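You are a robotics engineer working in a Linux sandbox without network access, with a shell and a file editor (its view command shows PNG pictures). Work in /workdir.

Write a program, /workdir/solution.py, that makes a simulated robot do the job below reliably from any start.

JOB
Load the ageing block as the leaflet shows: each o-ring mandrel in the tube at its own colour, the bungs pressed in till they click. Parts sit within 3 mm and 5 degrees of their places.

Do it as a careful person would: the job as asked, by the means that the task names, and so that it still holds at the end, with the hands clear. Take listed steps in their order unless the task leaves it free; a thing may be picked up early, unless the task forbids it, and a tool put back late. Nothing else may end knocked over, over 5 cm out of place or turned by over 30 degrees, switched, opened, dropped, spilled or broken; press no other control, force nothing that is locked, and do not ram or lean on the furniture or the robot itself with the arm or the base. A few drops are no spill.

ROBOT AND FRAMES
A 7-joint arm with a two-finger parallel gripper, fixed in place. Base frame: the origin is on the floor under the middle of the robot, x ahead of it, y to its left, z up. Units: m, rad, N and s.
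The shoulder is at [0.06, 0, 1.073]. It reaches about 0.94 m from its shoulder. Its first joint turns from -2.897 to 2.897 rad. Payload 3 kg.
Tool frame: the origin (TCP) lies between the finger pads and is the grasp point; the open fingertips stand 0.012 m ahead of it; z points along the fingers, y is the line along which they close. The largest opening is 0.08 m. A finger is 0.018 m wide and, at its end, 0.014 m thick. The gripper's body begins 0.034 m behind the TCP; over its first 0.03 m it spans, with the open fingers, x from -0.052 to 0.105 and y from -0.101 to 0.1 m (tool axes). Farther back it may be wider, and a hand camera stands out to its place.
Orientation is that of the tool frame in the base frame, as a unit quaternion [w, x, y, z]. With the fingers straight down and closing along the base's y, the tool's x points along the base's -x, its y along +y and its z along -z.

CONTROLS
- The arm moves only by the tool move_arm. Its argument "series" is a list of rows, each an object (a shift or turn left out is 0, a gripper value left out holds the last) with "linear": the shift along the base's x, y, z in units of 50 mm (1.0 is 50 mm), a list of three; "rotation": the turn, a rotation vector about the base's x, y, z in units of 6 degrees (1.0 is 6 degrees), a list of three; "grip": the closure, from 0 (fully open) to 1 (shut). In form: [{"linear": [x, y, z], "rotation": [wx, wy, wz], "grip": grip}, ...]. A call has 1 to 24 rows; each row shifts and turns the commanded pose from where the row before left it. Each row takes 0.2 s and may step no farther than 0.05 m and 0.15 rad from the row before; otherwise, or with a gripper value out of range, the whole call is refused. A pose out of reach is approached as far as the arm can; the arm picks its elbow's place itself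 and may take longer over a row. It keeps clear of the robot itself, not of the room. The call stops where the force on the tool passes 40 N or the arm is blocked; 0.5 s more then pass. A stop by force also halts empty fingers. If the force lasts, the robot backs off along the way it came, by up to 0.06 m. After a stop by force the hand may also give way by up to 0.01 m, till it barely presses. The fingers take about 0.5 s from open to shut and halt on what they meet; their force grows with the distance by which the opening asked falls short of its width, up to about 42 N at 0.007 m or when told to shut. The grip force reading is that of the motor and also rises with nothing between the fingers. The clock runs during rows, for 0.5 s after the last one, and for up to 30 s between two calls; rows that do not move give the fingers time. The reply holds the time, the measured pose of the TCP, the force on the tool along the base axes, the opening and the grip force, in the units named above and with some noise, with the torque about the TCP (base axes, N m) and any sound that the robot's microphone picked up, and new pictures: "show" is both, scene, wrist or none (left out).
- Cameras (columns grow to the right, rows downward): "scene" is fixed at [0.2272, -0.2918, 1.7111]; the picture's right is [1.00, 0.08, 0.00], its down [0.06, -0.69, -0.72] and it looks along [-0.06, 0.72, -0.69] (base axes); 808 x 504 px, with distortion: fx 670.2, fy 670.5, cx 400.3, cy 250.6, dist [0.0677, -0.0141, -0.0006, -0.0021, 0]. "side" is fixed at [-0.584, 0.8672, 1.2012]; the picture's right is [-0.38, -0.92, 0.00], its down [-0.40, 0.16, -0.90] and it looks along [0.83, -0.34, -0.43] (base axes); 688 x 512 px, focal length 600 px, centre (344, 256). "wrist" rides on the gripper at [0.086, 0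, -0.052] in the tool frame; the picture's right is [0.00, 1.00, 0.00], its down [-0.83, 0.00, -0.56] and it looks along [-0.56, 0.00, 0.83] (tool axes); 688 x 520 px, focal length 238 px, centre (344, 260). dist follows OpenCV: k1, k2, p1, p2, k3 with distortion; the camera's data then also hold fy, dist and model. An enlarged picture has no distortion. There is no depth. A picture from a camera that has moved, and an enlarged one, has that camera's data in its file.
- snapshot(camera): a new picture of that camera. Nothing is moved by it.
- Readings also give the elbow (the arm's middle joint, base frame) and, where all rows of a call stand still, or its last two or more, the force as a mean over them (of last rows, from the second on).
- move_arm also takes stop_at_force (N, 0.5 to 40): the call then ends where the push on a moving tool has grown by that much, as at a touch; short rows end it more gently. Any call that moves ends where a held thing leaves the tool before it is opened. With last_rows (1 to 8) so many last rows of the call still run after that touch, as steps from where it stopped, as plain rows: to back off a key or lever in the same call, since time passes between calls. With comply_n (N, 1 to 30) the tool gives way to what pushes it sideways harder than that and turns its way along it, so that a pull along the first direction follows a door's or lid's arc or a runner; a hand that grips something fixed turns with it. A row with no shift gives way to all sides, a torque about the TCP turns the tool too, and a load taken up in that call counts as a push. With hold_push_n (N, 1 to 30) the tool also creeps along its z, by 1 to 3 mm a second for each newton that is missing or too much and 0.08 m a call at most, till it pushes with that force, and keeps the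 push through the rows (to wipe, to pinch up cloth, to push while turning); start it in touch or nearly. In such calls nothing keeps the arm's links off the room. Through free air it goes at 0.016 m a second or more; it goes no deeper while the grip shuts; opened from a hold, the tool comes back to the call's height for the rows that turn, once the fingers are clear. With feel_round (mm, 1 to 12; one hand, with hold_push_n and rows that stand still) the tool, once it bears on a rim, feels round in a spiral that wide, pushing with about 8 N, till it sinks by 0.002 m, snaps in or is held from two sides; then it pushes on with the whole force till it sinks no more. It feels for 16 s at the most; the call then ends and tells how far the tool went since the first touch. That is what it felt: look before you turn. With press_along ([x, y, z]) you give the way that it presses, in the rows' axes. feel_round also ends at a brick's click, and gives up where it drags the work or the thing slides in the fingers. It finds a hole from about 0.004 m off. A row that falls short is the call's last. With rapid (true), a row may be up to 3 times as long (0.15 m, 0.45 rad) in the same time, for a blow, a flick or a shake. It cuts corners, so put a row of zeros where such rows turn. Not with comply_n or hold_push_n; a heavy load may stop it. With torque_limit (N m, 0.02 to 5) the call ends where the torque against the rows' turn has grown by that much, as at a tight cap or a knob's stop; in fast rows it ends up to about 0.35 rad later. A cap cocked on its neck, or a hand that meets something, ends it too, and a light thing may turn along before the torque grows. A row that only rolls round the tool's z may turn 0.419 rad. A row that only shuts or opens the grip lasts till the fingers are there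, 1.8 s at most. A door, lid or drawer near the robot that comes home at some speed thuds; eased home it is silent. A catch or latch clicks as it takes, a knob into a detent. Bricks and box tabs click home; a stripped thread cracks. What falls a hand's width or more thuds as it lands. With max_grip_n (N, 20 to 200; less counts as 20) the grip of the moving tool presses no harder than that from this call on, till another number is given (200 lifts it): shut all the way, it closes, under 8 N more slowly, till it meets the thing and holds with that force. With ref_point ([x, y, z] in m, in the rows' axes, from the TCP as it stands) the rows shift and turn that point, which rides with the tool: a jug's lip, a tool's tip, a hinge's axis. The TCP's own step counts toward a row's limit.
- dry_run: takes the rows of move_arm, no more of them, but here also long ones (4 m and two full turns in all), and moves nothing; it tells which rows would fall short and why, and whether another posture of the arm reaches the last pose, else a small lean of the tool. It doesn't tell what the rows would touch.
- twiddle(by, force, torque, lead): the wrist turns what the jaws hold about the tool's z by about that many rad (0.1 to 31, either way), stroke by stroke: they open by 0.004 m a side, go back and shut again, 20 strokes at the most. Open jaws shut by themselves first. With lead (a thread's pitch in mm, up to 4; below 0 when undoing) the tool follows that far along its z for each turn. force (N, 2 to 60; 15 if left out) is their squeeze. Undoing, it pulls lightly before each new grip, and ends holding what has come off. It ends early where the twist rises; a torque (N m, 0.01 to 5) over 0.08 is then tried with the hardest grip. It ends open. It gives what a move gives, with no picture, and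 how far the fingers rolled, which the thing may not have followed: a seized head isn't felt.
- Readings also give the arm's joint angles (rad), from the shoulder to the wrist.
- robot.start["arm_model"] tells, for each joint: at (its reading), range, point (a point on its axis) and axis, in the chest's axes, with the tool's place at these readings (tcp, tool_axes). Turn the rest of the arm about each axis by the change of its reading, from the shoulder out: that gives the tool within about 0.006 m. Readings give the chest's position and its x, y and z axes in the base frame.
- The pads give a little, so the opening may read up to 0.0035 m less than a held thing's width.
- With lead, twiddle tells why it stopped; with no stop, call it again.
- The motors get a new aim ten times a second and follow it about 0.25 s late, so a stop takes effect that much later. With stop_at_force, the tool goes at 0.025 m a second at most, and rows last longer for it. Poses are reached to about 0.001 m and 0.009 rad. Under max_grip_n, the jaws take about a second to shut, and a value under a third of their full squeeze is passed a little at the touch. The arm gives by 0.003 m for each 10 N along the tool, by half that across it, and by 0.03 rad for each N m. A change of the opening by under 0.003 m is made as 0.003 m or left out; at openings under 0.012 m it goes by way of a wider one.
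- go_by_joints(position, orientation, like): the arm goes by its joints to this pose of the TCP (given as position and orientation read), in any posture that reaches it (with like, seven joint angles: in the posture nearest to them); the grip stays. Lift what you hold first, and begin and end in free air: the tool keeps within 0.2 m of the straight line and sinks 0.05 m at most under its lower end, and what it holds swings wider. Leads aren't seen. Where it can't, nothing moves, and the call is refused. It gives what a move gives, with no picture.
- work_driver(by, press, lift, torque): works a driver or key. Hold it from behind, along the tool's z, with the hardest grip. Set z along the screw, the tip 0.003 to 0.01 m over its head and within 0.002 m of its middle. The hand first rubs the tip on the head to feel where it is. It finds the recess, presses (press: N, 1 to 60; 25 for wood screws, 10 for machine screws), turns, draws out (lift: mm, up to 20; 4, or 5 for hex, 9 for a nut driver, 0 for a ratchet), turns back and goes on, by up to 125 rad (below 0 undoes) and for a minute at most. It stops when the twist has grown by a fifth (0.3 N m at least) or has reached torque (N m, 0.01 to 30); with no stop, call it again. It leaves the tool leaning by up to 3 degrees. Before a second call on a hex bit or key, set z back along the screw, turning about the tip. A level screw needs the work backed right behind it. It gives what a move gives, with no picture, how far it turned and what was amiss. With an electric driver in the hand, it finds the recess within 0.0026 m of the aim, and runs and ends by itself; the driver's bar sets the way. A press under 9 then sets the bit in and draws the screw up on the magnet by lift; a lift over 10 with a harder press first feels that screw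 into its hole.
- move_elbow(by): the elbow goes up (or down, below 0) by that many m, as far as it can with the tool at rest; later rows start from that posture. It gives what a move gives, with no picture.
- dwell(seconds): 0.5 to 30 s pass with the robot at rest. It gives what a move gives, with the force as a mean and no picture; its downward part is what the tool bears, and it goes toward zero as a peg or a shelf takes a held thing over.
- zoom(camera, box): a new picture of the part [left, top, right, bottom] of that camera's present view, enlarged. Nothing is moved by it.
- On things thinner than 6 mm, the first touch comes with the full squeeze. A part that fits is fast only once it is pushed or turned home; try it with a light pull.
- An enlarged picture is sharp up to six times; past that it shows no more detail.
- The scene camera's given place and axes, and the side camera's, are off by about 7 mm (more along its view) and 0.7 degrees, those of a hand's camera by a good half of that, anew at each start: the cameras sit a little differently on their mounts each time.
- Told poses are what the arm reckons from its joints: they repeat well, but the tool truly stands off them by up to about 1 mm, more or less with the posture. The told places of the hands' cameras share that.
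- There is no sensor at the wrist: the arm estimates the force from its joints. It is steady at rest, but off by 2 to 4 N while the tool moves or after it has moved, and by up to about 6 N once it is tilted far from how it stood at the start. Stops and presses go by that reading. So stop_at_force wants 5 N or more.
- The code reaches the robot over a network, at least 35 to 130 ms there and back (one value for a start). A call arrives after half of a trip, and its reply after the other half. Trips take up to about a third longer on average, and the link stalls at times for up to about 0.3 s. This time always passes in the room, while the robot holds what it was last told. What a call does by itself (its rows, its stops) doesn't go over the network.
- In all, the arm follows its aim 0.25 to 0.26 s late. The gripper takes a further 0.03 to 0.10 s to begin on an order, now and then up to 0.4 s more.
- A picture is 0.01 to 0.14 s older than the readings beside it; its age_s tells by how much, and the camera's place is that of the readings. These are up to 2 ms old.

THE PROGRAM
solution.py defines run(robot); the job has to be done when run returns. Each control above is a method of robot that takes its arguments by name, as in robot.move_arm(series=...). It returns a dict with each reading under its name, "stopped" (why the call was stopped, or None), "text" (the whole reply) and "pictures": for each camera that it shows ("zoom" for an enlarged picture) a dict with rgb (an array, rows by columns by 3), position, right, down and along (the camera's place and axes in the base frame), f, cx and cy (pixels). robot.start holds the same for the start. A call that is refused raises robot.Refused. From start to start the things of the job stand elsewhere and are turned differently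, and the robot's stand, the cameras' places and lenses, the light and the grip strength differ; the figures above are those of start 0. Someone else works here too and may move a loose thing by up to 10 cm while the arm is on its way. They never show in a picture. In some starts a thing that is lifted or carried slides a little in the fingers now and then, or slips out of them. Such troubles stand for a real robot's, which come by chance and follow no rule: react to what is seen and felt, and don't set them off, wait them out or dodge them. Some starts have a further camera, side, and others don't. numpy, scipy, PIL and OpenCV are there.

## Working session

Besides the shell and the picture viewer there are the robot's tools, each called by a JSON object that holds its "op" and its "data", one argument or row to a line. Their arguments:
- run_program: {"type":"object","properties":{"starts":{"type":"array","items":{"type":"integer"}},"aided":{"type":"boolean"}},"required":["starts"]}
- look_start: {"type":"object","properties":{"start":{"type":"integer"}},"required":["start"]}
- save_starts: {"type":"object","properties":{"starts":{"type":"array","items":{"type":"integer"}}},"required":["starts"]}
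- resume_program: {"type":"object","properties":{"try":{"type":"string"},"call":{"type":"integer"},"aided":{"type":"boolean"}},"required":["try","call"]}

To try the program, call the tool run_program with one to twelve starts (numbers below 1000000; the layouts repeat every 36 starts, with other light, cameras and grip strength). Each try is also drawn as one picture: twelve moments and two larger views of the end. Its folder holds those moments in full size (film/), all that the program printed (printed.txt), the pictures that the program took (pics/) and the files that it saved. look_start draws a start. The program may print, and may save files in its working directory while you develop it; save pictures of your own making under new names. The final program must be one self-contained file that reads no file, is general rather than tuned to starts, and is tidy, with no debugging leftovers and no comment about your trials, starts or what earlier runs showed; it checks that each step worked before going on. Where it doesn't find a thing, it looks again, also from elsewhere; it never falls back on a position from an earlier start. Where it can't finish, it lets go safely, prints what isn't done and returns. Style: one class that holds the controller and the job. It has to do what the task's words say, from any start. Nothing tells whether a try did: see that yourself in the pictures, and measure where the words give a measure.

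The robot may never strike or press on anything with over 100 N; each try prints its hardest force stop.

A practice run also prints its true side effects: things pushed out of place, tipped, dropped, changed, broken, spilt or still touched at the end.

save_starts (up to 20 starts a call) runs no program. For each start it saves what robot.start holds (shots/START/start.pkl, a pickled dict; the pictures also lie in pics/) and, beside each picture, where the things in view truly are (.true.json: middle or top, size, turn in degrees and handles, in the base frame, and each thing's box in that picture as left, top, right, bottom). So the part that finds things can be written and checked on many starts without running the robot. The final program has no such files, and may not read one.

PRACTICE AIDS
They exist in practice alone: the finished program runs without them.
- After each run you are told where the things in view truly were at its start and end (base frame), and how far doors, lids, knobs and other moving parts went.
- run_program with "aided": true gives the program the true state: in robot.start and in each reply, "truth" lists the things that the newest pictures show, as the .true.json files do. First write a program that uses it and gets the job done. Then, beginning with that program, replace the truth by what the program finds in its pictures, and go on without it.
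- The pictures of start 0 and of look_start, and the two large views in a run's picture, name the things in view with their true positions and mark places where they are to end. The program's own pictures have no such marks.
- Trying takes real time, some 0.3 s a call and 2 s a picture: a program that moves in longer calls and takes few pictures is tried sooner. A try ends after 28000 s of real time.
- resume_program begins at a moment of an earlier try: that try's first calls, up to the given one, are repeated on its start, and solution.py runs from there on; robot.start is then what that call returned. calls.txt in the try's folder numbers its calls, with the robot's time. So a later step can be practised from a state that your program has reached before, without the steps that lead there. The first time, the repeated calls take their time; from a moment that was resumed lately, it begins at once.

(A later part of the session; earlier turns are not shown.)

```bash
cd /workdir; cat src/50_spot.py src/55_plan.py
```

```text
def block_box(pose):
    return make_box(pose, BLOCK_SIZE * [-0.5, -0.5, -1], BLOCK_SIZE * [0.5, 0.5, 0])


def leaflet_box(x, y, yaw, bench):
    """The leaflet's face, by the middle of its lower edge and the way it looks."""
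    pose = make_pose([x, y, bench], UP * yaw) @ make_pose([0, 0, 0], [0, -LEAFLET_LEAN, 0])
    return make_box(pose, [-3 * MM, -LEAFLET_WIDTH / 2, 0], [0, LEAFLET_WIDTH / 2, LEAFLET_LENGTH])


def holder_box(kind, pose):
    half = HOLDERS[kind].width / 2
    return make_box(pose, [-half, -half, 0], [half, half, HOLDER_HEIGHT])


def holder_holes(kind, height):
    return lattice(*[np.array([-0.5, 0.5]) * HOLDERS[kind].pitch] * 2, [height])


def box_distance(box, points):
    local = apply(np.linalg.inv(box.pose), points)
    return np.linalg.norm(local - np.clip(local, box.low, box.high), axis=-1)


def open_pixels(view, boxes):
    """A mask of the picture: one where neither the hand nor one of the boxes shows."""
    height, width = view.log.shape[:2]
    pixels = lattice(np.arange(0, height, 4), np.arange(0, width, 4))[:, ::-1] + 1.5
    ends = view.eye + np.c_[(pixels - view.centre) / view.focal, np.ones(len(pixels))] @ view.axes
    covered = hidden_by_hand(view, ends)
    for box in boxes:
        covered |= hidden_by(view, box, ends)
    mask = (~covered).reshape(-1, (width + 3) // 4).astype(np.float32)
    return cv2.resize(mask, None, fx=4, fy=4)[:height, :width]


def bench_colour(views, block):
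    """The colour of the bench: the palest and bluest of what lies round the block."""
    points = apply(block, lattice(span(0.2, 0.01), span(0.12, 0.01), [-BLOCK_SIZE[2]]))
    colours = []
    for view in views:
        pixels = project(view, points)
        colours.append(sample(view.log, pixels)[sample(open_pixels(view, [block_box(block)]), pixels) > 0.99])
    colours = np.concatenate(colours)
    paleness = colours @ SHADE_AXES.T @ [1, -3, -3]
    return np.median(colours[paleness > np.percentile(paleness, 60)], axis=0)


def shade_map(view, bench, name):
    """How much each pixel is of the named shade, from 0 to 1."""
    middle, spread = (np.array(values, np.float32) for values in SHADES[name])
    off = ((cv2.GaussianBlur(view.log, (0, 0), 0.8) - bench) @ SHADE_AXES.T - middle) / spread
    return 1 / (1 + np.einsum("...c,...c", off, off) ** 2 / 2)


def spot_leaflet(views, bench, block):
    """The leaflet's face, found by the step from card to anything else along its outline."""
    height = block[2, 3] - BLOCK_SIZE[2]
    masks = [open_pixels(view, [block_box(block)]) for view in views]
    layers = [np.dstack([shade_map(view, bench, "card") * mask, mask]) for view, mask in zip(views, masks)]
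    across, upward = np.linspace(-0.47, 0.47, 10) * LEAFLET_WIDTH, np.linspace(0.05, 0.95, 6) * LEAFLET_LENGTH
    sides = [(lattice([0], across, [0]), -UP), (lattice([0], across, [LEAFLET_LENGTH]), UP)]
    sides += [(lattice([0], [side * LEAFLET_WIDTH / 2], upward), [0, side, 0]) for side in (-1, 1)]
    best = np.array([*block[:2, 3] + heading(bearing(block[:3, 3]))[:2] * 0.1, bearing(block[:3, 3]) + np.pi])
    for reach, step, swing in ((0.3, 20 * MM, 75 * DEG), (24 * MM, 6 * MM, 9 * DEG), (6 * MM, 2 * MM, 2 * DEG)):
        border = [np.vstack([points + side * 0.8 * step * np.array(out) for points, out in sides]) for side in (-1, 1)]
        places = lattice(span(reach, step), span(reach, step), [0])
        scores = {}
        for yaw in best[2] + span(swing, step / 0.2):
            points = apply(leaflet_box(*best[:2], yaw, height).pose, np.array(border)) + places[:, None, None]
            steps = 0
            for view, layer in zip(views, layers):
                inside, outside = sample(layer, project(view, points)).transpose(1, 0, 2, 3)
                steps = steps + (inside[..., 0] * outside[..., 1] - outside[..., 0] * inside[..., 1]).mean(1)
            scores[(*best[:2] + places[steps.argmax(), :2], yaw)] = steps.max()
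        best = np.array(max(scores, key=scores.get))
    return leaflet_box(*best, height)


def make_chart(views, bench, middle, reach, height, boxes):
    """Views of the bench, to be laid over one another on a grid; what the boxes hide doesn't count."""
    steps = span(reach, CELL)
    return Record(views=views, bench=bench, cells=lattice(steps, steps, [0]).reshape(len(steps), -1, 3)
                  + [*middle[:2], height], masks=[open_pixels(view, boxes) for view in views])


def agreement(chart, name, heights):
    """For each cell, how well all views show a shade at these heights over it."""
    total, weight = 0.0, 1e-6
    for view, mask in zip(chart.views, chart.masks):
        layer = np.dstack([np.log(shade_map(view, chart.bench, name) + 0.3) * mask, mask])
        for height in heights:
            values = sample(layer, project(view, chart.cells + UP * height))
            total, weight = total + values[..., 0], weight + values[..., 1]
    return (np.exp(total / weight) - 0.3) * ramp(weight / len(heights), 0.2, 0.8)


def stands_out(level, distance, radius, rim):
    """A map's mean where `distance` is under the radius, less its mean in a rim round that."""
    inside, around = distance <= radius, (distance > radius + CELL) & (distance <= radius + CELL + rim)
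    return cv2.filter2D(level.astype(np.float32), -1, inside / inside.sum() - around / around.sum())


def confirm(views, edges_in, pose, pivot, sweep):
    """The twist of a pose that the edges in all views bear out best: (pose, edge support)."""
    poses = shifted(pose, pivot, sweep)
    total, weight = 0.0, 1e-6
    for view in views:
        edges = edges_in(view)
        if len(edges.points) >= 10:
            share = edges.weight.sum() / np.linalg.norm(pivot - view.eye) ** 2
            sparse = some_edges(edges, slice(None, None, len(edges.points) // 120 + 1))
            total, weight = total + share * edge_support(view, sparse, poses, 1 * MM), weight + share
    support = np.broadcast_to(total / weight, len(poses))
    return poses[support.argmax()], support.max()


def confirm_part(views, part, reach, floor=0.0):
    """Moves a part to where the views show it best, and notes their support as its score."""
    turns = span(12 * DEG * is_lying(part.pose), 4 * DEG)
    sweep = lattice(span(reach, 1.5 * MM), span(reach, 1.5 * MM), [0], [0], [0], turns)
    part.pose, part.score = confirm(views, lambda view: visible_edges(view, part, part.pose, floor), part.pose,
                                    middle_of(part), sweep)
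    return part


def spot_standing(chart, kind, colour):
    """The upright parts of a kind that the views suggest by their shade, each with its edge support."""
    model = KINDS[kind]
    level = agreement(chart, colour or model.shade, model.body)
    score = stands_out(level, np.hypot(*np.meshgrid(span(0.04, CELL), span(0.04, CELL))), model.core, 9 * MM)
    parts = [make_part(kind, make_pose(chart.cells[i, j]), colour) for i, j in peaks(score, 0.07, 5)[:14]]
    return [confirm_part(chart.views, part, 21 * MM if kind == "tube" else 9 * MM) for part in parts]


def spot_fallen(chart, kind, colour, is_free):
    """The fallen parts of a kind that the views suggest at points that are free, each with its edge support."""
    model = KINDS[kind]
    level = agreement(chart, colour or model.shade, [model.radius])
    x, y = np.meshgrid(span(0.07, CELL), span(0.07, CELL), indexing="ij")
    yaws, half = np.arange(0, 180, 10) * DEG, max(model.length / 2 - model.core, 0)
    distances = [np.hypot(np.maximum(np.abs(x * np.cos(yaw) + y * np.sin(yaw)) - half, 0),
                          y * np.cos(yaw) - x * np.sin(yaw)) for yaw in yaws]
    scores = np.array([stands_out(level, distance, model.core, 9 * MM) for distance in distances])
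    parts = []
    for i, j in [cell for cell in peaks(scores.max(0), 0.05, 6)[:40] if is_free(chart.cells[tuple(cell)])][:5]:
        turns = yaws[scores[:, i, j].argmax()] + np.arange(0, 360, 180 if half else 24) * DEG
        for tilt in model.falls:
            for yaw in turns[: 1 if tilt == 180 else None]:
                part = make_part(kind, rest_pose(kind, chart.cells[i, j], tilt * DEG, yaw), colour)
                parts.append(confirm_part(chart.views, part, 12 * MM if half else 6 * MM))
    return parts


def scan_lying(chart, kind, colour, is_free):
    """The lying parts of a kind that their outlines in a small chart's first view suggest, each with its support."""
    view, point = chart.views[0], chart.cells.mean((0, 1))
    steps, yaws = span(np.ptp(chart.cells[..., 0]) / 2, 2 * MM), np.arange(0, 360, 6) * DEG
    sweep, supports = lattice(steps, steps, *[[0.0]] * 4), []
    for yaw in yaws:
        pose = rest_pose(kind, point, 90 * DEG, yaw)
        edges = shown_edges(make_part(kind, pose, colour), pose, apply(np.linalg.inv(pose), point + UP * OVERHEAD))
        sparse = some_edges(edges, slice(None, None, len(edges.points) // 60 + 1))
        supports.append(edge_support(view, sparse, shifted(pose, point, sweep), 1 * MM))
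    places, best = point + sweep[:, :3], np.argmax(supports, axis=0)
    score = np.max(supports, axis=0) * sample(chart.masks[0], project(view, places + UP * KINDS[kind].radius))
    found = [i * len(steps) + j for i, j in peaks(score.reshape(len(steps), -1), 0.15, 4)]
    poses = [rest_pose(kind, places[index], KINDS[kind].falls[0] * DEG, yaws[best[index]] + turn)
             for index in [index for index in found if is_free(places[index])][:8] for turn in (0, np.pi)]
    return [confirm_part(chart.views, make_part(kind, pose, colour), 9 * MM) for pose in poses]


def leaning(views, part, level):
    """A lying part as it would be with one end or the other propped up, each with its edge support."""
    point = np.array([*middle_of(part)[:2], level])
    poses = [rest_pose(part.kind, point, tilt * DEG, yaw_of(part.pose) + turn)
             for tilt in (55, 67, 79, 101, 113, 125) for turn in (0, np.pi)]
    return [confirm_part(views, make_part(part.kind, pose, part.colour), 12 * MM) for pose in poses]


def holder_edges(kind):
    """The border of a holder's top, and the holes for tubes."""
    holes = holder_holes(kind, HOLDER_HEIGHT) if kind == "tube" else []
    return join_edges([rectangle_edges(UP * HOLDER_HEIGHT, [HOLDERS[kind].width] * 2, 14, np.zeros(3), 1.0)]
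                      + [hole_edges(middle, 16 * MM, 12, 1.0) for middle in holes])


def spot_holder(chart, kind, former, may_stand):
    """The holder for a kind of part, where it was before or at a point where it may stand; or None."""
    level = agreement(chart, "slate", [HOLDER_HEIGHT])
    x, y = np.meshgrid(span(0.1, CELL), span(0.1, CELL), indexing="ij")
    yaws = np.arange(0, 90, 5) * DEG
    distances = [np.maximum(np.abs(x * np.cos(yaw) + y * np.sin(yaw)), np.abs(y * np.cos(yaw) - x * np.sin(yaw)))
                 for yaw in yaws]
    scores = np.array([stands_out(level, distance, HOLDERS[kind].width / 2, 12 * MM) for distance in distances])
    cells = [(i, j) for i, j in peaks(scores.max(0), 0.1, 8) if may_stand(chart.cells[i, j])][:8]
    starts = [make_pose(chart.cells[i, j], UP * yaws[scores[:, i, j].argmax()]) for i, j in cells]
    edges = holder_edges(kind)

    def fit(start, reach):
        sweep = lattice(span(reach, 2 * MM), span(reach, 2 * MM), [0], [0], [0], span(12 * DEG, 3 * DEG))
        return confirm(chart.views, functools.partial(unhidden, edges=edges, pose=start), start, start[:3, 3], sweep)

    for reach in (12 * MM, 36 * MM):
        fits = [fit(start, reach) for start in starts + ([former.pose] if former else [])]
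        pose, _ = best_fit([(None, 0.5)] + [each for each in fits if may_stand(each[0][:3, 3])])
        if pose is not None:
            return holder_box(kind, pose)
    return None




def box_points(box, step, margin=0.0):
    """Points all over a box that is grown by a margin."""
    low, high = box.low - margin, box.high + margin
    points = lattice(*[np.linspace(a, b, int(np.ceil((b - a) / step)) + 1) for a, b in zip(low, high)])
    return apply(box.pose, points[(np.isclose(points, low) | np.isclose(points, high)).any(1)])


@functools.cache
def hull_points(kind):
    """Points all round a part, in its own frame."""
    length = KINDS[kind].length
    rings = [[[0.0, 0.0, length]]]
    for height in np.linspace(0, length, int(length / (6 * MM)) + 2):
        row = round(height * 1e4) + 10
        radius = section(kind)[max(row - 25, 0): row + 25].any(0).nonzero()[0].max() * 1e-4 + 0.3 * MM
        rings.append(heading(np.arange(12) * 30 * DEG) * radius + UP * height)
    return np.concatenate(rings)


def height_over(box, floor):
    """How far boxes stay over a level."""
    middles = apply(box.pose, (box.low + box.high) / 2)
    return (middles[:, 2] - (box.high - box.low) / 2 @ np.abs(box.pose[2, :3])).min() - floor


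def clearance(box, points):
    """How far boxes stay from the points, up to 30 mm; negative with one inside."""
    local = apply(np.linalg.inv(box.pose), points)
    local = local[((local > box.low.min(0) - 0.03) & (local < box.high.max(0) + 0.03)).all(1)][:, None]
    return np.maximum(box.low - local, local - box.high).max(-1).min(initial=0.03)


def stretch(tool):
    """How far the wrist is from the shoulder."""
    offset = apply(tool, [0, 0, -WRIST_BEHIND]) - SHOULDER
    return np.hypot(offset @ tool[:3, 2], np.linalg.norm(np.cross(offset, tool[:3, 2])) - WRIST_ASIDE)


def wrist_turn(tool):
    """How far the camera is turned from the robot's side, within the range of the last joint."""
    return wrap(yaw_of(tool) - bearing(tool[:3, 3]) - np.mean(WRIST_RANGE)) + np.mean(WRIST_RANGE)


def facing(position, turn=0.0, lean=0.0):
    """The tool's pose at a position, with the camera turned that far from the robot's side."""
    return make_pose(position, tool_axes(bearing(position) + np.pi + turn, lean))


def pose_cost(tool, opening, obstacles, floor):
    """How awkward a pose is for the arm; infinite where it can't be reached or the hand doesn't fit."""
    turn = wrist_turn(tool)
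    if not (WRIST_RANGE[0] < turn < WRIST_RANGE[1] and stretch(tool) < WRIST_REACH and tool[2, 2] < -0.45):
        return np.inf
    hand = hand_box(tool, opening)
    room = clearance(hand, obstacles)
    if min(room, height_over(hand, floor)) < 1 * MM:
        return np.inf
    return (6 * ramp(room, 12 * MM, 0) ** 2 + (turn / (150 * DEG)) ** 2 + 8 * (1 + tool[2, 2])
            + 1.5 * ramp(stretch(tool), WRIST_REACH - 0.04, WRIST_REACH)
            + 4 * ramp(stretch(raised(tool, 0.06)), WRIST_NEAREST + 0.02, WRIST_NEAREST - 0.02))


def cheapest(options):
    """Those of the options, each beginning with its cost, that can be had at all, cheapest first."""
    return sorted((option for option in options if option[0] < np.inf), key=lambda option: option[0])


def off_floor(tool, floor):
    """The tool's pose, raised as far as needed for the fingertips to clear a level."""
    return raised(tool, max(0.0, 1.5 * MM - height_over(tip_box(tool, 0.0), floor)))


def grasps(part, lean, floor, tight=False):
    """The tool's poses that have a part's top end between the pads, with the tool leaning so far.

    In a tight place the fingers may also take a lying part elsewhere, less deep, askew, rolled or by its two ends.
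    """
    model, axis, lying = KINDS[part.kind], part.pose[:3, 2], is_lying(part.pose)
    ways = [(15 * MM if tilt_of(part.pose) > 135 * DEG else model.hold, 0.0, 0.0, 0.0)]
    if tight and lying:
        ways = lattice(np.linspace(model.length + 3 * MM, 3 * MM, 7), np.array([0, 5, 9]) * MM,
                       np.array([0, 15, -15]) * DEG, np.array([0, 20, -20]) * DEG)
    tools = []
    for (hold, shallow, skew, roll), yaw in itertools.product(ways, np.arange(0, 360, 180 if lying else 10) * DEG):
        axes = Rotation.from_rotvec(axis * roll).as_matrix() @ tool_axes(yaw_of(part.pose) + yaw + skew, lean)
        tips = np.abs(axis @ axes) @ [FINGER_WIDTH / 2, 0, FINGERTIP]
        tool = make_pose(axis_point(part, hold - FINGERTIP + tips) - axes[:, 2] * shallow, axes)
        tools.append(tool if shallow else off_floor(tool, floor))
    return tools + (end_grasps(part, lean, floor) if tight and lying else [])


def end_grasps(part, lean, floor):
    """The tool's poses that have a lying part's two ends between the fingertips."""
    tools = []
    for side, aside in itertools.product((-90 * DEG, 90 * DEG), np.array([0, 3, 5]) * MM * np.sign(lean)):
        yaw = yaw_of(part.pose) + side
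        axes, tips = tool_axes(yaw, lean), middle_of(part) + heading(yaw) * aside - UP * 8 * MM
        tools.append(off_floor(make_pose(tips - axes[:, 2] * FINGERTIP, axes), floor))
    return tools


def width_between(tool, points):
    """How far the fingers have to be open to pass over the points of a part."""
    local = np.abs(apply(np.linalg.inv(tool), points) + [0, 0, FINGERTIP])
    return 2 * local[(local[:, 0] < FINGER_WIDTH / 2 + 1 * MM) & (local[:, 2] < 2 * FINGERTIP), 1].max(initial=0.0)


def line(start, goal, step):
    """Poses along the straight way between two poses that are turned alike, or nearly."""
    shift, turn = goal[:3, 3] - start[:3, 3], Rotation.from_matrix(goal[:3, :3] @ start[:3, :3].T).as_rotvec()
    count = int(max(np.linalg.norm(shift) / step, np.linalg.norm(turn) / ROW_TURN)) + 1
    return list(shifted(start, start[:3, 3], np.arange(1, count + 1)[:, None] / count * np.r_[shift, turn]))


def arc(start, goal, step):
    """Poses along a way that swings round the robot and keeps the last joint within its range."""
    ends = np.array([[*polar(pose[:3, 3])[::-1], pose[2, 3], wrist_turn(pose)] for pose in (start, goal)])
    leans = [Rotation.from_matrix(facing(pose[:3, 3], wrist_turn(pose))[:3, :3].T @ pose[:3, :3]).as_rotvec()
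             for pose in (start, goal)]
    change = ends[1] - ends[0]
    length = np.linalg.norm(change[:3] * [1, ends[:, 0].max(), 1])
    turn = np.hypot(change[1] + change[3], np.linalg.norm(leans[1] - leans[0]))
    poses = []
    for share in np.linspace(0, 1, int(max(length / step, turn / ROW_TURN)) + 2)[1:]:
        radius, angle, height, turn = ends[0] + share * change
        position = SHOULDER * [1, 1, 0] + heading(angle) * radius + UP * height
        poses.append(facing(position, turn) @ make_pose([0, 0, 0], leans[0] + share * (leans[1] - leans[0])))
    return poses


def rows_along(start, poses):
    """The rows of move_arm that lead through the poses."""
    return [{"linear": ((pose[:3, 3] - last[:3, 3]) / (50 * MM)).tolist(),
             "rotation": (Rotation.from_matrix(pose[:3, :3] @ last[:3, :3].T).as_rotvec() / (6 * DEG)).tolist()}
            for last, pose in zip([start] + poses, poses)]
```

```bash
cd /workdir; sed -n 1,400p src/60_ctrl.py
```

```text
class BlockLoader:
    """Drives the arm and does the job. A step that goes wrong raises RuntimeError and is tried anew."""

    def __init__(self, robot):
        self.robot = robot
        self.snapped = False
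        self.note(robot.start)
        self.camera_axes = make_view(robot.start["pictures"]["wrist"]).axes @ self.tool[:3, :3]
        self.mount = np.zeros(6)
        self.bench, self.bench_colour = USUAL_BENCH_HEIGHT, None
        self.block = self.leaflet = None
        self.holders, self.parts, self.bench_spots = {}, [], None
        self.held = self.grip = self.lost_at = None
        self.leads, self.dead_ends, self.doubted = [], [], []
        self.clicked = set()

    # Moving

    def note(self, reply):
        """Takes over the readings of a reply."""
        w, x, y, z = reply["orientation"]
        self.tool = make_pose(reply["position"], Rotation.from_quat([x, y, z, w]).as_matrix())
        self.opening, self.joints = reply["grip_width"], reply["joint angles"]
        self.snapped |= any(sound in str(reply.get("heard")) for sound in ("snap", "click"))
        return reply

    def follow(self, poses, opening=None, from_row=0, **options):
        """Takes the tool through the poses; returns why it was stopped, if it was."""
        rows = rows_along(self.tool, poses)
        if opening is not None:
            rows[from_row]["grip"] = max(0.0, 1 - opening / FULL_OPENING)
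        for first in range(0, len(rows), 24):
            stopped = self.note(self.robot.move_arm(series=rows[first: first + 24], **options))["stopped"]
            if self.held and ("left the tool" in str(stopped) or self.opening < 0.5 * KINDS[self.held.kind].width):
                kind, self.held, self.lost_at = self.held.kind, None, self.tool[:3, 3]
                raise RuntimeError(f"the {kind} slipped out of the fingers")
            if stopped:
                return stopped
        return None

    def glide(self, poses, opening=None, from_row=0):
        """Moves through free air and comes to rest."""
        stopped = self.follow(poses + poses[-1:] * 2, opening, from_row)
        if stopped:
            raise RuntimeError(stopped)

    def settle(self, goal):
        """Goes straight to a nearby pose, and corrects what the arm falls short by."""
        for _ in range(3):
            self.glide(line(self.tool, goal, 10 * MM))
            if np.linalg.norm((self.tool - goal)[:2, 3]) < 0.6 * MM:
                break
        if np.linalg.norm((self.tool - goal)[:3, 3]) > 6 * MM:
            raise RuntimeError("the arm fell short")

    def rise(self, height):
        self.glide(line(self.tool, raised(self.tool, height), 12 * MM))

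    def lower(self, depth, step):
        """Goes straight down till the tool touches something; returns whether it did."""
        return bool(self.follow(line(self.tool, raised(self.tool, -depth), step), stop_at_force=8))

    def lean_on(self, force):
        """Pushes straight down with a force for a moment, giving way to what pushes sideways."""
        self.follow([self.tool] * 6, hold_push_n=force, comply_n=2, press_along=[0, 0, -1])

    def push(self, forces, further=0.0):
        """Pushes with one force after the other, and then some way further, till something clicks; then eases off."""
        for force in forces:
            if not self.snapped:
                self.lean_on(force)
        if further and not self.snapped:
            self.follow(line(self.tool, raised(self.tool, -further), 1 * MM) + [raised(self.tool, -further)] * 2)
        self.lean_on(5)
        self.rise(2.5 * MM)

    def set_fingers(self, opening):
        self.follow([self.tool], opening)

    def obstacles(self, without=()):
        """Points on everything that is known to stand on the bench."""
        groups = [np.zeros((0, 3))]
        if self.leaflet:
            groups += [box_points(self.leaflet, 15 * MM, 5 * MM), box_points(block_box(self.block), 9 * MM)]
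        groups += [box_points(holder, 9 * MM, 1 * MM) for holder in self.holders.values()]
        groups += [apply(part.pose, hull_points(part.kind)) for part in self.parts
                   if not any(part is other for other in without)]
        return np.concatenate(groups)

    def travel(self, goal, opening=None):
        """Goes up, across at the least height at which the way is clear, and down to the goal."""
        obstacles, opening = self.obstacles(), None if self.held else opening

        def is_clear(tool):
            boxes = [hand_box(tool, max(self.opening, opening or 0))]
            boxes += [part_box(self.held.kind, tool @ self.grip)] if self.held else []
            return all(min(clearance(box, obstacles), height_over(box, self.bench)) > 12 * MM for box in boxes)

        for height in max(self.tool[2, 3], goal[2, 3]) + np.arange(0, 0.4, 0.015):
            start, end = (raised(pose, height - pose[2, 3]) for pose in (self.tool, goal))
            if all(map(is_clear, arc(start, end, 10 * MM))):
                break
        rise = line(self.tool, start, 25 * MM) + [start]
        self.glide(rise + arc(start, end, ROW_SHIFT) + [end] + line(end, goal, 25 * MM), opening, len(rise))
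        if abs(self.joints[2]) > 0.35 and abs(self.joints[1]) > 0.2:
            self.note(self.robot.move_elbow(by=0.1))

    def can_reach(self, poses):
        """Whether the arm can go to these poses, one after the other."""
        way = []
        for start, goal in zip([self.tool] + poses, poses):
            way += arc(start, goal, 0.15)[::-1][::6][::-1]
        return "every row is in reach" in self.robot.dry_run(series=rows_along(self.tool, way)[:24])["text"]

    # Looking

    def view_of(self, picture):
        view = hand_view(picture, self.tool, self.opening, self.mount)
        if self.held and self.held.kind != "tube":
            view.screens = [part_box(self.held.kind, self.tool @ self.grip)]
        return view

    def look(self):
        return self.view_of(self.robot.snapshot(camera="wrist")["pictures"]["wrist"])

    def zoom(self, middle, radius):
        """An enlarged picture of what lies within a radius of a point."""
        picture = self.robot.start["pictures"]["wrist"]
        local = self.camera_axes @ (apply(np.linalg.inv(self.tool), middle) - CAMERA_MOUNT - self.mount[:3])
        size, scale = np.array(picture["rgb"].shape[1::-1]), picture["f"] / max(local[2], 0.02)
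        half = min(scale * radius, size[1] / 2)
        pixel = np.clip([picture["cx"], picture["cy"]] + scale * local[:2], half, size - half)
        reply = self.robot.zoom(camera="wrist", box=[int(round(edge)) for edge in (*pixel - half, *pixel + half)])
        return self.view_of(reply["pictures"]["zoom"])

    def go_over(self, angle, radius):
        """Takes the hand high over the bench, to a bearing and distance from the shoulder."""
        position = SHOULDER * [1, 1, 0] + heading(angle) * np.clip(radius, 0.34, 0.74) + UP * (self.bench + OVERHEAD)
        self.travel(facing(position), FULL_OPENING)

    def look_from(self, angle, radius):
        self.go_over(angle, radius)
        return self.look()

    def circle(self, point):
        """Takes the camera round a point over the block, close by; yields at each stop."""
        obstacles = self.obstacles()
        for turn in np.array([0, 65, -65]) * DEG:
            goals = [facing(point + UP * height, turn, lean * DEG) for height in (0.11, 0.15, 0.2) for lean in (5, 25)]
            goal = next((goal for goal in goals if pose_cost(goal, FULL_OPENING, obstacles, self.bench) < np.inf), None)
            if goal is not None:
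                self.travel(goal, FULL_OPENING)
                yield

    def find_block(self, use_hints):
        """Looks where the fixed cameras suggest the block, then all round the robot, till enough views agree on it."""
        top = self.bench + BLOCK_SIZE[2]
        hints = [spot_block(make_view(picture), top) for picture in self.robot.start["pictures"].values()]
        finds = sorted((hint for hint in hints if use_hints and hint[0] > 0.4), key=lambda hint: -hint[0])
        places = [polar(pose[:3, 3]) for _, pose in finds]
        places += [(angle * DEG, 0.55) for angle in (20, 50, 80, 0, -25, -55, -85)]
        for place in places:
            likeness, pose = spot_block(self.look_from(*place), top)
            if likeness > 0.2:
                finds.append((likeness, pose))
                if sum(share for share, other in finds if np.linalg.norm((pose - other)[:3, 3]) < 50 * MM
                       and pose[:3, 0] @ other[:3, 0] > np.cos(15 * DEG)) > 0.65:
                    self.block = pose
                    return
        raise RuntimeError("the block is nowhere to be seen")

    def tour(self, swing):
        """Views of the bench from a near and a far arc."""
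        angle, radius = polar(self.block[:3, 3])
        near, far = np.clip(radius - 0.2, 0.36, 0.44), radius + 0.03
        side = 1 if bearing(self.tool[:3, 3]) > angle else -1
        return [self.look_from(angle + side * share * swing, distance)
                for distance, share in ((near, 1), (near, 0), (near, -1), (far, -0.8), (far, 0), (far, 0.8))]

    def calibrate_camera(self):
        """Measures the block from several sides, and with that how the camera sits on the hand."""
        middle, outward = self.block[:3, 3], heading(bearing(self.block[:3, 3]))
        views, poses = [], []
        for turn, lean, back, height in ((0, 0, 30, 170), (70, 0, 50, 150), (0, 25, 80, 150), (-70, 0, 50, 150),
                                         (0, -15, 30, 140)):
            goal = facing(middle - outward * back * MM + UP * height * MM, turn * DEG, lean * DEG)
            if pose_cost(goal, FULL_OPENING, self.obstacles(), self.bench) < np.inf:
                self.travel(goal)
                view = self.zoom(middle, 0.105)
                pose, support = fit_block(view, self.block, 16 * MM, loose=True)
                if support > 0.6:
                    views.append(view)
                    poses.append(pose)
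        if len(views) < 3:
            raise RuntimeError("the block can't be measured")
        mount, block = calibrate(views, poses)
        supports = [edge_support(view, unhidden(view, block_edges(), block), block[None], 0.25 * MM) for view in views]
        if np.min(supports) < 0.6:
            raise RuntimeError("the views of the block don't agree")
        self.mount, self.block, self.bench = mount, block, block[2, 3] - BLOCK_SIZE[2]

    def loaded(self, kind=None, station=None):
        return [part for part in self.parts if part.station is not None
                and kind in (None, part.kind) and station in (None, part.station)]

    def solids(self):
        return [block_box(self.block), *self.holders.values()]

    def block_bounds(self):
        """A box round the block with all that is in it."""
        box = block_box(self.block)
        box.high[2] = max([top_of(part)[2] - self.block[2, 3] for part in self.loaded()], default=0.0)
        return box

    def fit_loaded_block(self, view, pose, reach):
        """The block's pose near a given one, from what the parts in it leave to be seen."""
        move = pose @ np.linalg.inv(self.block)
        screens = [part_box(part.kind, move @ part.pose) for part in self.loaded() if part.kind != "tube"]
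        view = Record(**{**vars(view), "screens": view.screens + screens})
        return fit_block(view, pose, reach, [station for station in range(4) if not self.loaded("tube", station)])

    def measure_block(self, view):
        """Follows the block, with what is in it, if it has been moved; returns whether the view shows it."""
        pose, support = self.fit_loaded_block(view, self.block, 4 * MM)
        if support < 0.55:
            likeness, spotted = spot_block(view, self.block[2, 3])
            if likeness > 0.2:
                pose, support = self.fit_loaded_block(view, spotted, 10 * MM)
        if support < 0.55:
            return False
        for part in self.loaded():
            part.pose = pose @ np.linalg.inv(self.block) @ part.pose
        self.block = pose
        return True

    def read_bench(self, views):
        """Finds the leaflet, the holders and the standing parts in the views; notes leads to the other parts."""
        views = sorted(views, key=lambda view: np.linalg.norm(view.eye - self.block[:3, 3]))
        further = (self.look() for _ in self.circle(self.block[:3, 3] + UP * 0.06))
        if not any(map(self.measure_block, itertools.chain(views, further))):
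            raise RuntimeError("the block is no longer to be seen")
        self.leaflet = spot_leaflet(views, self.bench_colour, self.block)
        screens = [self.block_bounds(), self.leaflet]
        chart = make_chart(views, self.bench_colour, self.block[:3, 3], 0.6, self.bench, screens)
        loose, self.parts = [part for part in self.parts if part.station is None], self.loaded()
        self.find_holders(chart)
        standing = [part for sort in self.missing() for part in self.spot_upright(chart, *sort)]
        standing += [confirm_part(views, part, 3 * MM) for part in loose if tilt_of(part.pose) > 10 * DEG]
        self.adopt(part for part in standing
                   if part.score > SURE[part.kind].afar and not self.is_dead_end(middle_of(part)))
        fallen = [part for sort in self.missing() for part in spot_fallen(chart, *sort, self.is_free)]
        self.leads = sorted(standing + fallen, key=lambda part: -part.score / SURE[part.kind].close)

    def find_holders(self, chart):
        former, self.holders = self.holders, {}

        def may_stand(point):
            return self.is_in_area(point) and all(box_distance(box, point) > 25 * MM for box in self.holders.values())

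        for kind in HOLDERS:
            holder = spot_holder(chart, kind, former.get(kind), may_stand) or former.get(kind)
            if holder:
                self.holders[kind] = holder

    def search(self):
        """Looks closely at the best leads, round where a part was lost and at the block, till no part is missing."""
        leads = (middle_of(lead) for lead in self.leads if (lead.kind, lead.colour) in self.missing()
                 and self.is_free(middle_of(lead)) and not self.is_dead_end(middle_of(lead)))
        lost = [] if self.lost_at is None else [self.lost_at]
        around = [point + heading(angle * DEG) * 0.13 for point in lost for angle in (0, 90, 180, 270)]
        for place in itertools.chain(lost, itertools.islice(leads, 3), around, [self.block[:3, 3]]):
            if not self.missing():
                break
            self.dead_ends = [other for other in self.dead_ends if np.linalg.norm((other - place)[:2]) > 50 * MM]
            if not self.inspect(np.array([*place[:2], self.bench])):
                self.dead_ends.append(place)

    def is_dead_end(self, point):
        return any(np.linalg.norm((point - other)[:2]) < 25 * MM for other in self.dead_ends)

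    def inspect(self, point):
        """Looks for missing parts in enlarged pictures of the bench round a point; returns whether it found one."""
        views, count, (angle, radius) = [], len(self.parts), polar(point)
        for aside, ahead in ((0.0, 0.06), (0.16, -0.04), (0.0, -0.14), (-0.16, -0.04)):
            self.go_over(angle + aside / radius, radius + ahead)
            views.append(self.zoom(point + UP * 20 * MM, 0.115))
            views[-1].screens += self.solids()
        for sort in self.missing():
            self.adopt(part for part in self.spot_closely(views, point, *sort) if part.score > SURE[part.kind].found)
        return len(self.parts) > count

    def spot_closely(self, views, point, kind, colour):
        """The parts of a sort that close views suggest: upright, lying or leaning, on the bench or on top of things."""
        spot_lying = scan_lying if kind == "pipe" else spot_fallen
        chart = make_chart(views, self.bench_colour, point, 0.12, self.bench, [self.leaflet, self.block_bounds()])
        parts = self.spot_upright(chart, kind, colour) + spot_lying(chart, kind, colour, self.is_free)
        lying = sorted((part for part in parts if is_lying(part.pose)), key=lambda part: -part.score)
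        for box in self.solids():
            for part in [part for part in lying if box_distance(box, middle_of(part)) < KINDS[kind].length / 2][:4:2]:
                parts += leaning(views, part, self.bench)
            if box_distance(box, point) < 0.12:
                chart = make_chart(views, self.bench_colour, point, 0.12, apply(box.pose, box.high)[2], [self.leaflet])
                parts += spot_lying(chart, kind, colour, lambda cell: box_distance(box, cell) < 1 * MM)
                parts += [part for part in spot_standing(chart, kind, colour)
                          if box_distance(box, part.pose[:3, 3]) < 1 * MM]
        parts = sorted((part for part in parts if self.is_free(middle_of(part))), key=lambda part: -part.score)[:12]
        for part in parts:
            fit_in_space(views, part, self.floor_of(part))
        return parts

    def missing(self):
        """The sorts, each a kind and a colour, of which not all parts are known."""
        known = [(part.kind, part.colour) for part in self.parts + [self.held] * bool(self.held)]
        sorts = [(kind, colour) for kind in KINDS for colour in (STATIONS if kind == "mandrel" else [None])]
        return [sort for sort in sorts if known.count(sort) < (1 if sort[1] else 4)]

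    def spot_upright(self, chart, kind, colour):
        """The upright parts of a sort that a chart's views suggest. A pipe stands nowhere but in its holder."""
        parts = []
        if kind != "pipe":
            parts += [part for part in spot_standing(chart, kind, colour) if not self.floor_of(part)]
        if kind in self.holders:
            feet = apply(self.holders[kind].pose, holder_holes(kind, HOLDERS[kind].floor))
            parts += [confirm_part(chart.views, make_part(kind, make_pose(foot)), 4.5 * MM, self.bench + HOLDER_HEIGHT)
                      for foot in feet]
        return parts

    def is_in_area(self, point):
        """Whether a point lies on the part of the bench where the work is; nothing is known of the room beyond."""
        spots, margin = (self.block[None, :3, 3], 0.5) if self.bench_spots is None else (self.bench_spots, 0.2)
        return np.linalg.norm((spots - point)[:, :2], axis=1).min() < margin

    def is_free(self, point):
        """Whether a point is in the work area, and no known part, the block or the leaflet is there."""
        return (self.is_in_area(point) and stretch(facing(point)) < WRIST_REACH + 0.17
                and min(box_distance(box, point) for box in (block_box(self.block), self.leaflet)) > 3 * MM
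                and all(box_distance(part_box(part.kind, part.pose), point).min() > 3 * MM for part in self.parts))

    def adopt(self, candidates):
        """Adds the best of the candidates to the known parts, as long as such parts are missing."""
        for part in sorted(candidates, key=lambda part: -part.score):
            if (part.kind, part.colour) in self.missing() and self.is_free(middle_of(part)):
                self.parts.append(part)

    def forget(self, part):
        self.parts = [other for other in self.parts if other is not part]

    def floor_of(self, part):
        """The height up to which a part is hidden in its holder; zero outside one."""
        holder = self.holders.get(part.kind)
        inside = holder and tilt_of(part.pose) < 10 * DEG and box_distance(holder, axis_point(part, 5 * MM)) < 1 * MM
        return self.bench + HOLDER_HEIGHT if inside else 0.0

    def get_bearings(self, attempt):
        """Finds the block, calibrates the camera on it and maps the bench."""
        self.find_block(use_hints=attempt < 2)
        views = self.tour((30 + 8 * attempt) * DEG)
        self.bench_colour = bench_colour(views, self.block)
        self.leaflet = spot_leaflet(views, self.bench_colour, self.block)
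        self.calibrate_camera()
        for view in views:
            aim_view(view, self.mount)
        self.read_bench(views)
        self.search()
        feet = np.array([[*pose[:2, 3], self.bench] for pose in [self.block] + [part.pose for part in self.parts]])
        self.bench_spots = (feet[:, None] + feet).reshape(-1, 3) / 2

    def check_bench(self, view):
        """Raises where the view shows bare bench in the place of a known thing, once for each place."""
        bare = shade_map(view, self.bench_colour, "bench") * open_pixels(view, [self.block_bounds(), self.leaflet])
        middle = lattice(*[[-10 * MM, 10 * MM]] * 2, [HOLDER_HEIGHT])
        things = [(f"{kind} holder", apply(box.pose, middle)) for kind, box in self.holders.items()]
        things += [(part.kind, apply(part.pose, KINDS[part.kind].body[:, None] * UP)) for part in self.parts
                   if part.station is None and part.kind != "pipe"]
        for name, points in things:
            if (np.linalg.norm(points[0] - view.eye) < 0.4 and sample(bare, project(view, points)).mean() > 0.6
                    and all(np.linalg.norm(points[0] - other) > 10 * MM for other in self.doubted)):
                self.doubted.append(points[0])
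                raise RuntimeError(f"a {name} isn't where it was")

    def measure(self, part, reach, share):
        """Measures a part from close by; returns whether it has at least that share of its usual edge support."""
        view = self.zoom(middle_of(part), KINDS[part.kind].length / 2 + 20 * MM)
        if part.station is None:
            view.screens = self.solids()
            pose, support = fit_resting(view, part, reach, self.floor_of(part), 0.7 * MM)
        else:
            pose, support = fit_seated(view, part, self.block, 0.9 * MM)
        if support < share * SURE[part.kind].close:
            return False
        part.pose = pose
        return True

    def is_seated(self, kind, station):
        """Looks from where the hand is whether a part is in its place, and if so takes it as loaded.

        A bung counts as soon as it stands in the tube's mouth.
        """
        model, proud = KINDS[kind], 6 * MM * (kind == "bung" and station not in self.clicked)
        part = make_part(kind, make_pose(self.seat(kind, station) + UP * proud), colour_for(kind, station))
```

```bash
cd /workdir; sed -n 400,760p src/60_ctrl.py
```

```text
        part = make_part(kind, make_pose(self.seat(kind, station) + UP * proud), colour_for(kind, station))
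        view = self.zoom(top_of(part) - UP * 20 * MM, 45 * MM)
        pose, support = fit_seated(view, part, self.block, 2 * MM + proud)
        offset = (pose - part.pose)[:3, 3]
        if support < SURE[kind].seated or np.hypot(*offset[:2]) > 6 * MM or abs(offset[2]) > 3 * MM + proud:
            return False
        part.pose = make_pose([*apply(pose, UP * model.length)[:2], (pose if proud else part.pose)[2, 3]])
        part.station = station
        self.parts.append(part)
        return True

    # Planning

    def seat(self, kind, station):
        """Where a part's foot belongs."""
        return apply(self.block, [STATION_X[station], HOLE_Y, KINDS[kind].seat])

    def release_pose(self, kind, station, grip, yaw):
        """The tool's pose when it lets go: at the seat, or as near as the fingers may come to the tube."""
        tool = make_pose(self.seat(kind, station), UP * yaw) @ np.linalg.inv(grip)
        if kind == "mandrel":
            rim = self.block[2, 3] + KINDS[kind].entry
            tool = raised(tool, 2.5 * MM - height_over(tip_box(tool, KINDS[kind].width), rim))
        return tool

    def placings(self, kind, station, grip):
        """The tool's poses for setting a part in, with their costs, cheapest first. A bung wants room to twist."""
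        obstacles = self.obstacles(self.loaded(station=station))
        tools = [self.release_pose(kind, station, grip, yaw) for yaw in np.arange(0, 360, 10) * DEG]
        costs = np.array([pose_cost(tool, KINDS[kind].width + RELEASE_GAP, obstacles, self.bench)
                          + (tool[:3, 1] @ self.block[:3, 1]) ** 4 for tool in tools])
        if kind == "bung":
            room = sum(np.cumprod([np.roll(costs, side * step) < np.inf for step in range(1, 10)], axis=0).sum(0)
                       for side in (-1, 1))
            costs += np.maximum(10 - room, 0)
        return cheapest(zip(costs, tools))

    def parkings(self, kind, grip, obstacles):
        """The tool's poses for putting a part down on open bench, best of all upright, and its poses after that."""
        model, options, spots = KINDS[kind], [], self.bench_spots
        opening, low = model.width + GRASP_GAP, obstacles[obstacles[:, 2] < self.bench + 0.1]
        room = np.array([np.linalg.norm((low - spot)[:, :2], axis=1).min() - abs(polar(spot)[1] - 0.48) / 4
                         for spot in spots])
        for _ in range(3):
            spot = spots[room.argmax()]
            room[np.linalg.norm(spots - spot, axis=1) < 50 * MM] = -1
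            for tilt, side, yaw in itertools.product((*model.rights, 90, 105), (-1, 1), np.arange(0, 360, 20) * DEG):
                pose = rest_pose(kind, spot, side * tilt * DEG, yaw)
                tool = pose @ np.linalg.inv(grip)
                fall = max(0.0, 3 * MM - height_over(hand_box(tool, model.width), self.bench))
                if fall > (4 if tilt < 90 else 15) * MM or clearance(part_box(kind, pose), obstacles) < 10 * MM:
                    continue
                cost = pose_cost(raised(tool, fall), opening, obstacles, self.bench) + tilt / 10 + fall * 200
                rest = rest_pose(kind, spot, side * model.falls[0] * DEG * (tilt >= 90), yaw)
                if tilt >= 90 and cost < np.inf:
                    cost += 5 + min(pose_cost(regrasp, opening, obstacles, self.bench)
                                    for regrasp in grasps(make_part(kind, rest), -45 * DEG, self.bench)
                                    if regrasp[:3, 2] @ rest[:3, 2] < 0)
                options.append((cost, raised(tool, fall), rest))
        return cheapest(options)

    def choose_grasp(self, kind, station):
        """The part to take next for a station, the tool's pose in that part's frame, and the fingers' opening.

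        A fallen part that can't go straight to the station is taken so that it can be put down better.
        """
        candidates = [part for part in self.parts
                      if (part.kind, part.colour, part.station) == (kind, colour_for(kind, station), None)]
        if not candidates:
            raise RuntimeError(f"no {kind} is to be seen")
        for goal, tight in ((station, False), (None, False), (None, True)):
            options = []
            for lean, least_to_come in zip(LEANS, [*16 * (1 - np.cos(LEANS[1:])), np.inf]):
                options = cheapest(options + self.grasp_options(candidates, lean, goal, tight))
                best = [option for option in options if option[0] < least_to_come]
                for _, part, tool, opening, release in best[:3] + best[3:60:4]:
                    if self.can_reach([raised(tool, 0.05), tool, raised(release, 0.08), release]):
                        return part, np.linalg.inv(part.pose) @ tool, opening
                options = options[len(best):]
        raise RuntimeError(f"no {kind} can be reached")

    def grasp_options(self, candidates, lean, station, tight):
        """Grasps with this lean that lead to the station or, without one, to the bench.

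        Each has its cost, the part, the tool's pose, the fingers' opening and the pose for letting go.
        """
        options, ends = [], {}
        for part in candidates:
            obstacles, itself = self.obstacles([part]), apply(part.pose, hull_points(part.kind))
            fitting = []
            for tool in grasps(part, lean, self.bench, tight):
                opening = width_between(tool, itself) + (TIGHT_GAP if tight else GRASP_GAP)
                if clearance(hand_box(tool, FULL_OPENING), itself) > 3 * MM:
                    fitting.append((pose_cost(tool, opening, obstacles, self.bench), tool, opening))
            for cost, tool, opening in cheapest(fitting)[: 3 if station is None else None]:
                grip = between_pads(np.linalg.inv(tool) @ part.pose)
                key = tuple(grip.round(2).flat)
                if key not in ends:
                    ends[key] = (self.parkings(part.kind, grip, obstacles) if station is None
                                 else self.placings(part.kind, station, grip))
                options += [(cost + end[0], part, tool, opening, end[1]) for end in ends[key][:1]]
        return options

    # Handling

    def pick(self, part, hold, opening):
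        """Takes a part with the tool at the pose `hold` in the part's frame, coming with the fingers that far open."""
        model = KINDS[part.kind]

        def grasp():
            return off_floor(part.pose @ hold, self.bench)

        top = apply(part.pose, hull_points(part.kind))[:, 2].max()
        above = 28 * MM - height_over(tip_box(grasp(), model.width), top)
        self.travel(raised(grasp(), above), opening)
        self.check_bench(self.look())
        if not self.measure(part, 8 * MM, 0.85 if is_lying(part.pose) or part.station is not None else 1.0):
            self.lost_at = middle_of(part)
            self.dead_ends.append(self.lost_at)
            raise RuntimeError(f"the {part.kind} isn't where it was")
        self.settle(raised(grasp(), above - 20 * MM))
        if self.lower(self.tool[2, 3] - grasp()[2, 3], 5 * MM) and self.tool[2, 3] > grasp()[2, 3] + 2 * MM:
            raise RuntimeError(f"the fingers met something on the way to the {part.kind}")
        self.settle(grasp())
        if self.measure(part, 3 * MM, 0.8) and np.linalg.norm((self.tool - grasp())[:2, 3]) > 1.2 * MM:
            self.settle(grasp())
        grip = np.linalg.inv(self.tool) @ part.pose
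        self.set_fingers(0.0)
        if not 0.65 * model.width < self.opening < max(2 * model.radius + 2 * MM, opening - 3 * MM):
            self.set_fingers(opening)
            raise RuntimeError(f"the fingers didn't close on the {part.kind}")
        self.forget(part)
        self.held, self.grip, self.snapped, part.station = part, between_pads(grip), False, None

    def put_down(self):
        """Puts the held part back where it stood or, if it was picked up lying, down on open bench."""
        part, model = self.held, KINDS[self.held.kind]
        for _ in range(3):
            back = [(part.pose @ np.linalg.inv(self.grip), part.pose)]
            others = [option[1:] for option in self.parkings(part.kind, self.grip, self.obstacles())[:20]]
            options = back + others if tilt_of(part.pose) < 5 * DEG else others + back
            reached = (option for option in options if self.can_reach([raised(option[0], 0.05), option[0]]))
            release, rest = next(reached, back[0])
            pose = release @ self.grip
            self.travel(raised(release, 40 * MM))
            self.sight(self.tool[:3, 3])
            if np.abs(release @ self.grip - pose)[:3, 2].max() < 8 * DEG:
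                break
        release = pose @ np.linalg.inv(self.grip)
        release = raised(release, max(0.0, 2 * MM - height_over(hand_box(release, model.width), self.bench)))
        self.settle(raised(release, 25 * MM))
        self.lower(25 * MM, 2.5 * MM)
        self.held, part.pose = None, rest
        self.set_fingers(self.opening + GRASP_GAP)
        self.parts.append(part)
        self.rise(model.length + 30 * MM)

    def fetch(self, kind, station):
        """Gets a part into the fingers so that it can be set into the station."""
        for _ in range(4):
            self.pick(*self.choose_grasp(kind, station))
            if self.placings(kind, station, self.grip):
                return
            self.put_down()
        raise RuntimeError(f"the {kind} can't be held so that it goes in")

    def sight(self, point):
        """Measures how the part sits in the fingers, in a picture that also shows a point; returns that view."""
        ends = np.vstack([apply(self.tool @ self.grip, [[0, 0, 0], UP * KINDS[self.held.kind].length]), point])
        middle = (ends.min(0) + ends.max(0)) / 2
        view = self.zoom(middle, np.linalg.norm(ends - middle, axis=1).max() + 20 * MM)
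        screens, view.screens = view.screens, []
        self.grip = follow_grip(view, self.held, self.grip)
        view.screens = [part_box(self.held.kind, self.tool @ self.grip) for _ in screens]
        return view

    def find_entry(self, station):
        """The middle of the opening that the held part goes into, or None where that isn't in its place."""
        kind = self.held.kind
        entry = self.seat(kind, station) + UP * (KINDS[kind].entry - KINDS[kind].seat)
        view = self.sight(entry)
        if kind == "tube":
            pose, support = self.fit_loaded_block(view, self.block, 3 * MM)
            found, sure = apply(pose, [STATION_X[station], HOLE_Y, 0]), 0.5
        else:
            under = self.loaded("bung" if kind == "pipe" else "tube", station)[0]
            pose, support = fit_seated(view, under, self.block)
            found, sure = apply(pose, UP * KINDS[under.kind].length), SURE[under.kind].seated
        return found if support > sure and np.linalg.norm((found - entry)[:2]) < 4.5 * MM else None

    def approach(self, station):
        """Carries the held part over its station; returns the middle of the opening that it goes into."""
        kind, model = self.held.kind, KINDS[self.held.kind]
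        for attempt in range(4):
            tools = [tool for _, tool in self.placings(kind, station, self.grip)]
            release = next((tool for tool in tools[3 * attempt // 2:] or tools if self.can_reach([tool])), None)
            if release is None:
                raise RuntimeError(f"there is no room for the hand at the {STATIONS[station]} station")
            planned = (release @ self.grip)[:3, 3]
            self.travel(raised(release, self.block[2, 3] + model.entry + 28 * MM - planned[2]))
            self.measure_block(self.look())
            if np.linalg.norm((self.seat(kind, station) - planned)[:2]) < 5 * MM:
                entry = self.find_entry(station)
                if entry is not None and tilt_of(release @ self.grip) < 8 * DEG:
                    return entry
        raise RuntimeError(f"the {STATIONS[station]} station isn't where it was")

    def over_seat(self, station):
        """Where the held part's foot is, from its seat."""
        return (self.tool @ self.grip)[:3, 3] - self.seat(self.held.kind, station)

    def is_in(self, station):
        """Whether the held part's foot has passed the opening that it goes into."""
        model, offset = KINDS[self.held.kind], self.over_seat(station)
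        return np.hypot(*offset[:2]) < 8 * MM and offset[2] < model.entry - model.seat - 1.8 * MM

    def insert(self, station):
        """Lowers the held part into its station, trying a little aside where it catches on the rim."""
        kind, entry = self.held.kind, self.approach(station)
        for nudge in NUDGES:
            self.glide(line(self.tool, plumb(self.tool, self.grip, entry + UP * 7 * MM), 10 * MM))
            self.sight(entry)
            yaw = yaw_of(self.tool @ self.grip)
            self.settle(plumb(self.tool, self.grip, apply(make_pose(entry, UP * yaw), [*nudge, 5 * MM])))
            release = self.release_pose(kind, station, self.grip, yaw)[2, 3]
            self.lower(self.tool[2, 3] - release + {"mandrel": 0.0, "bung": -TWIST_HEIGHT}.get(kind, 3 * MM), 2.5 * MM)
            if kind == "bung" and not self.is_in(station):
                self.push([8])
            if self.is_in(station) if kind == "bung" else self.tool[2, 3] - release < 3 * MM:
                return
            self.rise(max(entry[2] + 7 * MM - (self.tool @ self.grip)[2, 3], 5 * MM))
        raise RuntimeError(f"the {kind} won't go in")

    def press(self, station):
        """Twists the held bung in the tube's mouth and pushes it, with a new grip each time, till it clicks."""
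        start, obstacles = raised(self.tool, -self.over_seat(station)[2]), self.obstacles(self.loaded(station=station))
        opening = KINDS["bung"].width + RELEASE_GAP

        def twisted(angle, height=0.0):
            return raised(shifted(start, (start @ self.grip)[:3, 3], turn_about(UP, angle)[None])[0], height)

        def room(side):
            fits = [pose_cost(twisted(side * angle), opening, obstacles, self.bench) < np.inf
                    for angle in np.arange(5 * DEG, TWIST + 1 * DEG, 5 * DEG)]
            angle = side * np.cumprod(fits).sum() * 5 * DEG
            while abs(angle) > 10 * DEG and not self.can_reach([twisted(angle)]):
                angle *= 0.7
            return angle

        def turn(begin, end, height):
            angles = np.linspace(begin, end, int(abs(end - begin) / ROW_TURN) + 2)
            self.glide([twisted(angle, height) for angle in angles])

        back, forth = sorted((room(-1), room(1)), key=abs)
        back = np.clip(back, forth - TWIST, forth + TWIST)
        for count, (forces, further) in enumerate(PUSHES):
            if self.snapped:
                return
            if count:
                self.set_fingers(opening)
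                turn(forth, back, self.over_seat(station)[2])
                self.set_fingers(0.0)
            turn(back if count else 0.0, forth, TWIST_HEIGHT)
            self.push(forces, further)

    def regrip(self, station):
        """Takes hold of a bung that stands in its tube."""
        part, obstacles = self.loaded("bung", station)[0], self.obstacles(self.loaded(station=station))
        opening = KINDS["bung"].width + GRASP_GAP
        options = cheapest((pose_cost(tool, opening, obstacles, self.bench), tool)
                           for lean in LEANS[:5] for tool in grasps(part, lean, self.bench))
        tool = next((tool for _, tool in options[:20] if self.can_reach([tool])), None)
        if tool is None:
            raise RuntimeError("the bung can't be reached")
        self.pick(part, np.linalg.inv(part.pose) @ tool, opening)

    def let_go(self, station):
        """Opens the fingers, draws them off and checks that the part sits in its place."""
        kind, self.held = self.held.kind, None
        if kind == "bung" and self.snapped:
            self.clicked.add(station)
        self.set_fingers(KINDS[kind].width + RELEASE_GAP)
        top = self.block[2, 3] + max(KINDS[kind].entry, KINDS[kind].seat + KINDS[kind].length)
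        self.rise(top + 45 * MM - self.tool[2, 3])
        if not self.is_seated(kind, station):
            raise RuntimeError(f"the {kind} isn't seen in its place")

    # The job

    def is_done(self, kind, station):
        return bool(self.loaded(kind, station)) and (kind != "bung" or station in self.clicked)

    def recover(self, kind, station, attempt):
        """After a setback: looks into the station and maps the bench anew, every other time with an empty hand."""
        if self.held and (self.is_in(station) or attempt % 2 == 0):
            self.free_hand(attempt, station)
        if not self.held:
            for part in self.loaded(kind, station):
                self.forget(part)
            for _ in self.circle(self.seat("bung", station)):
                self.measure_block(self.look())
                if self.is_seated(kind, station):
                    return
        self.read_bench(self.tour((24 + 6 * (attempt % 3)) * DEG))
        self.search()

    def load(self, attempt, kind, station):
        """Sets one part into a station."""
        if attempt:
            self.recover(kind, station, attempt)
        if self.is_done(kind, station):
            return
        if self.loaded(kind, station):
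            self.regrip(station)
        elif not self.held:
            self.fetch(kind, station)
        if not self.is_in(station):
            self.insert(station)
        if kind == "bung":
            self.press(station)
        self.let_go(station)
        if not self.is_done(kind, station):
            raise RuntimeError("the bung didn't click")

    def free_hand(self, attempt, station):
        if self.held and self.is_in(station):
            self.let_go(station)
        elif self.held:
            self.put_down()

    def withdraw(self, attempt):
        self.go_over(bearing(self.tool[:3, 3]), 0.45 - 0.05 * attempt)

    def persist(self, tries, step, *arguments):
        """Tries a step, which is told the attempt's number, till it works; returns whether it did."""
        for attempt in range(tries):
            try:
                step(attempt, *arguments)
                return True
            except (RuntimeError, ValueError, self.robot.Refused) as trouble:
                print(f"Setback: {trouble}.")
        return False

    def do_job(self):
        """Works through the leaflet's steps; a station whose step can't be done is left as it is from then on."""
        undone = {}
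        if self.persist(4, self.get_bearings):
            for kind, station in itertools.product(KINDS, range(4)):
                if station not in undone and (self.held or not self.persist(7, self.load, kind, station)):
                    undone[station] = kind
                    self.persist(3, self.free_hand, station)
        else:
            undone = dict.fromkeys(range(4), "tube")
        self.persist(3, self.withdraw)
        for station, kind in undone.items():
            print(f"Not done: the {STATIONS[station]} station, from its {kind} on.")
```

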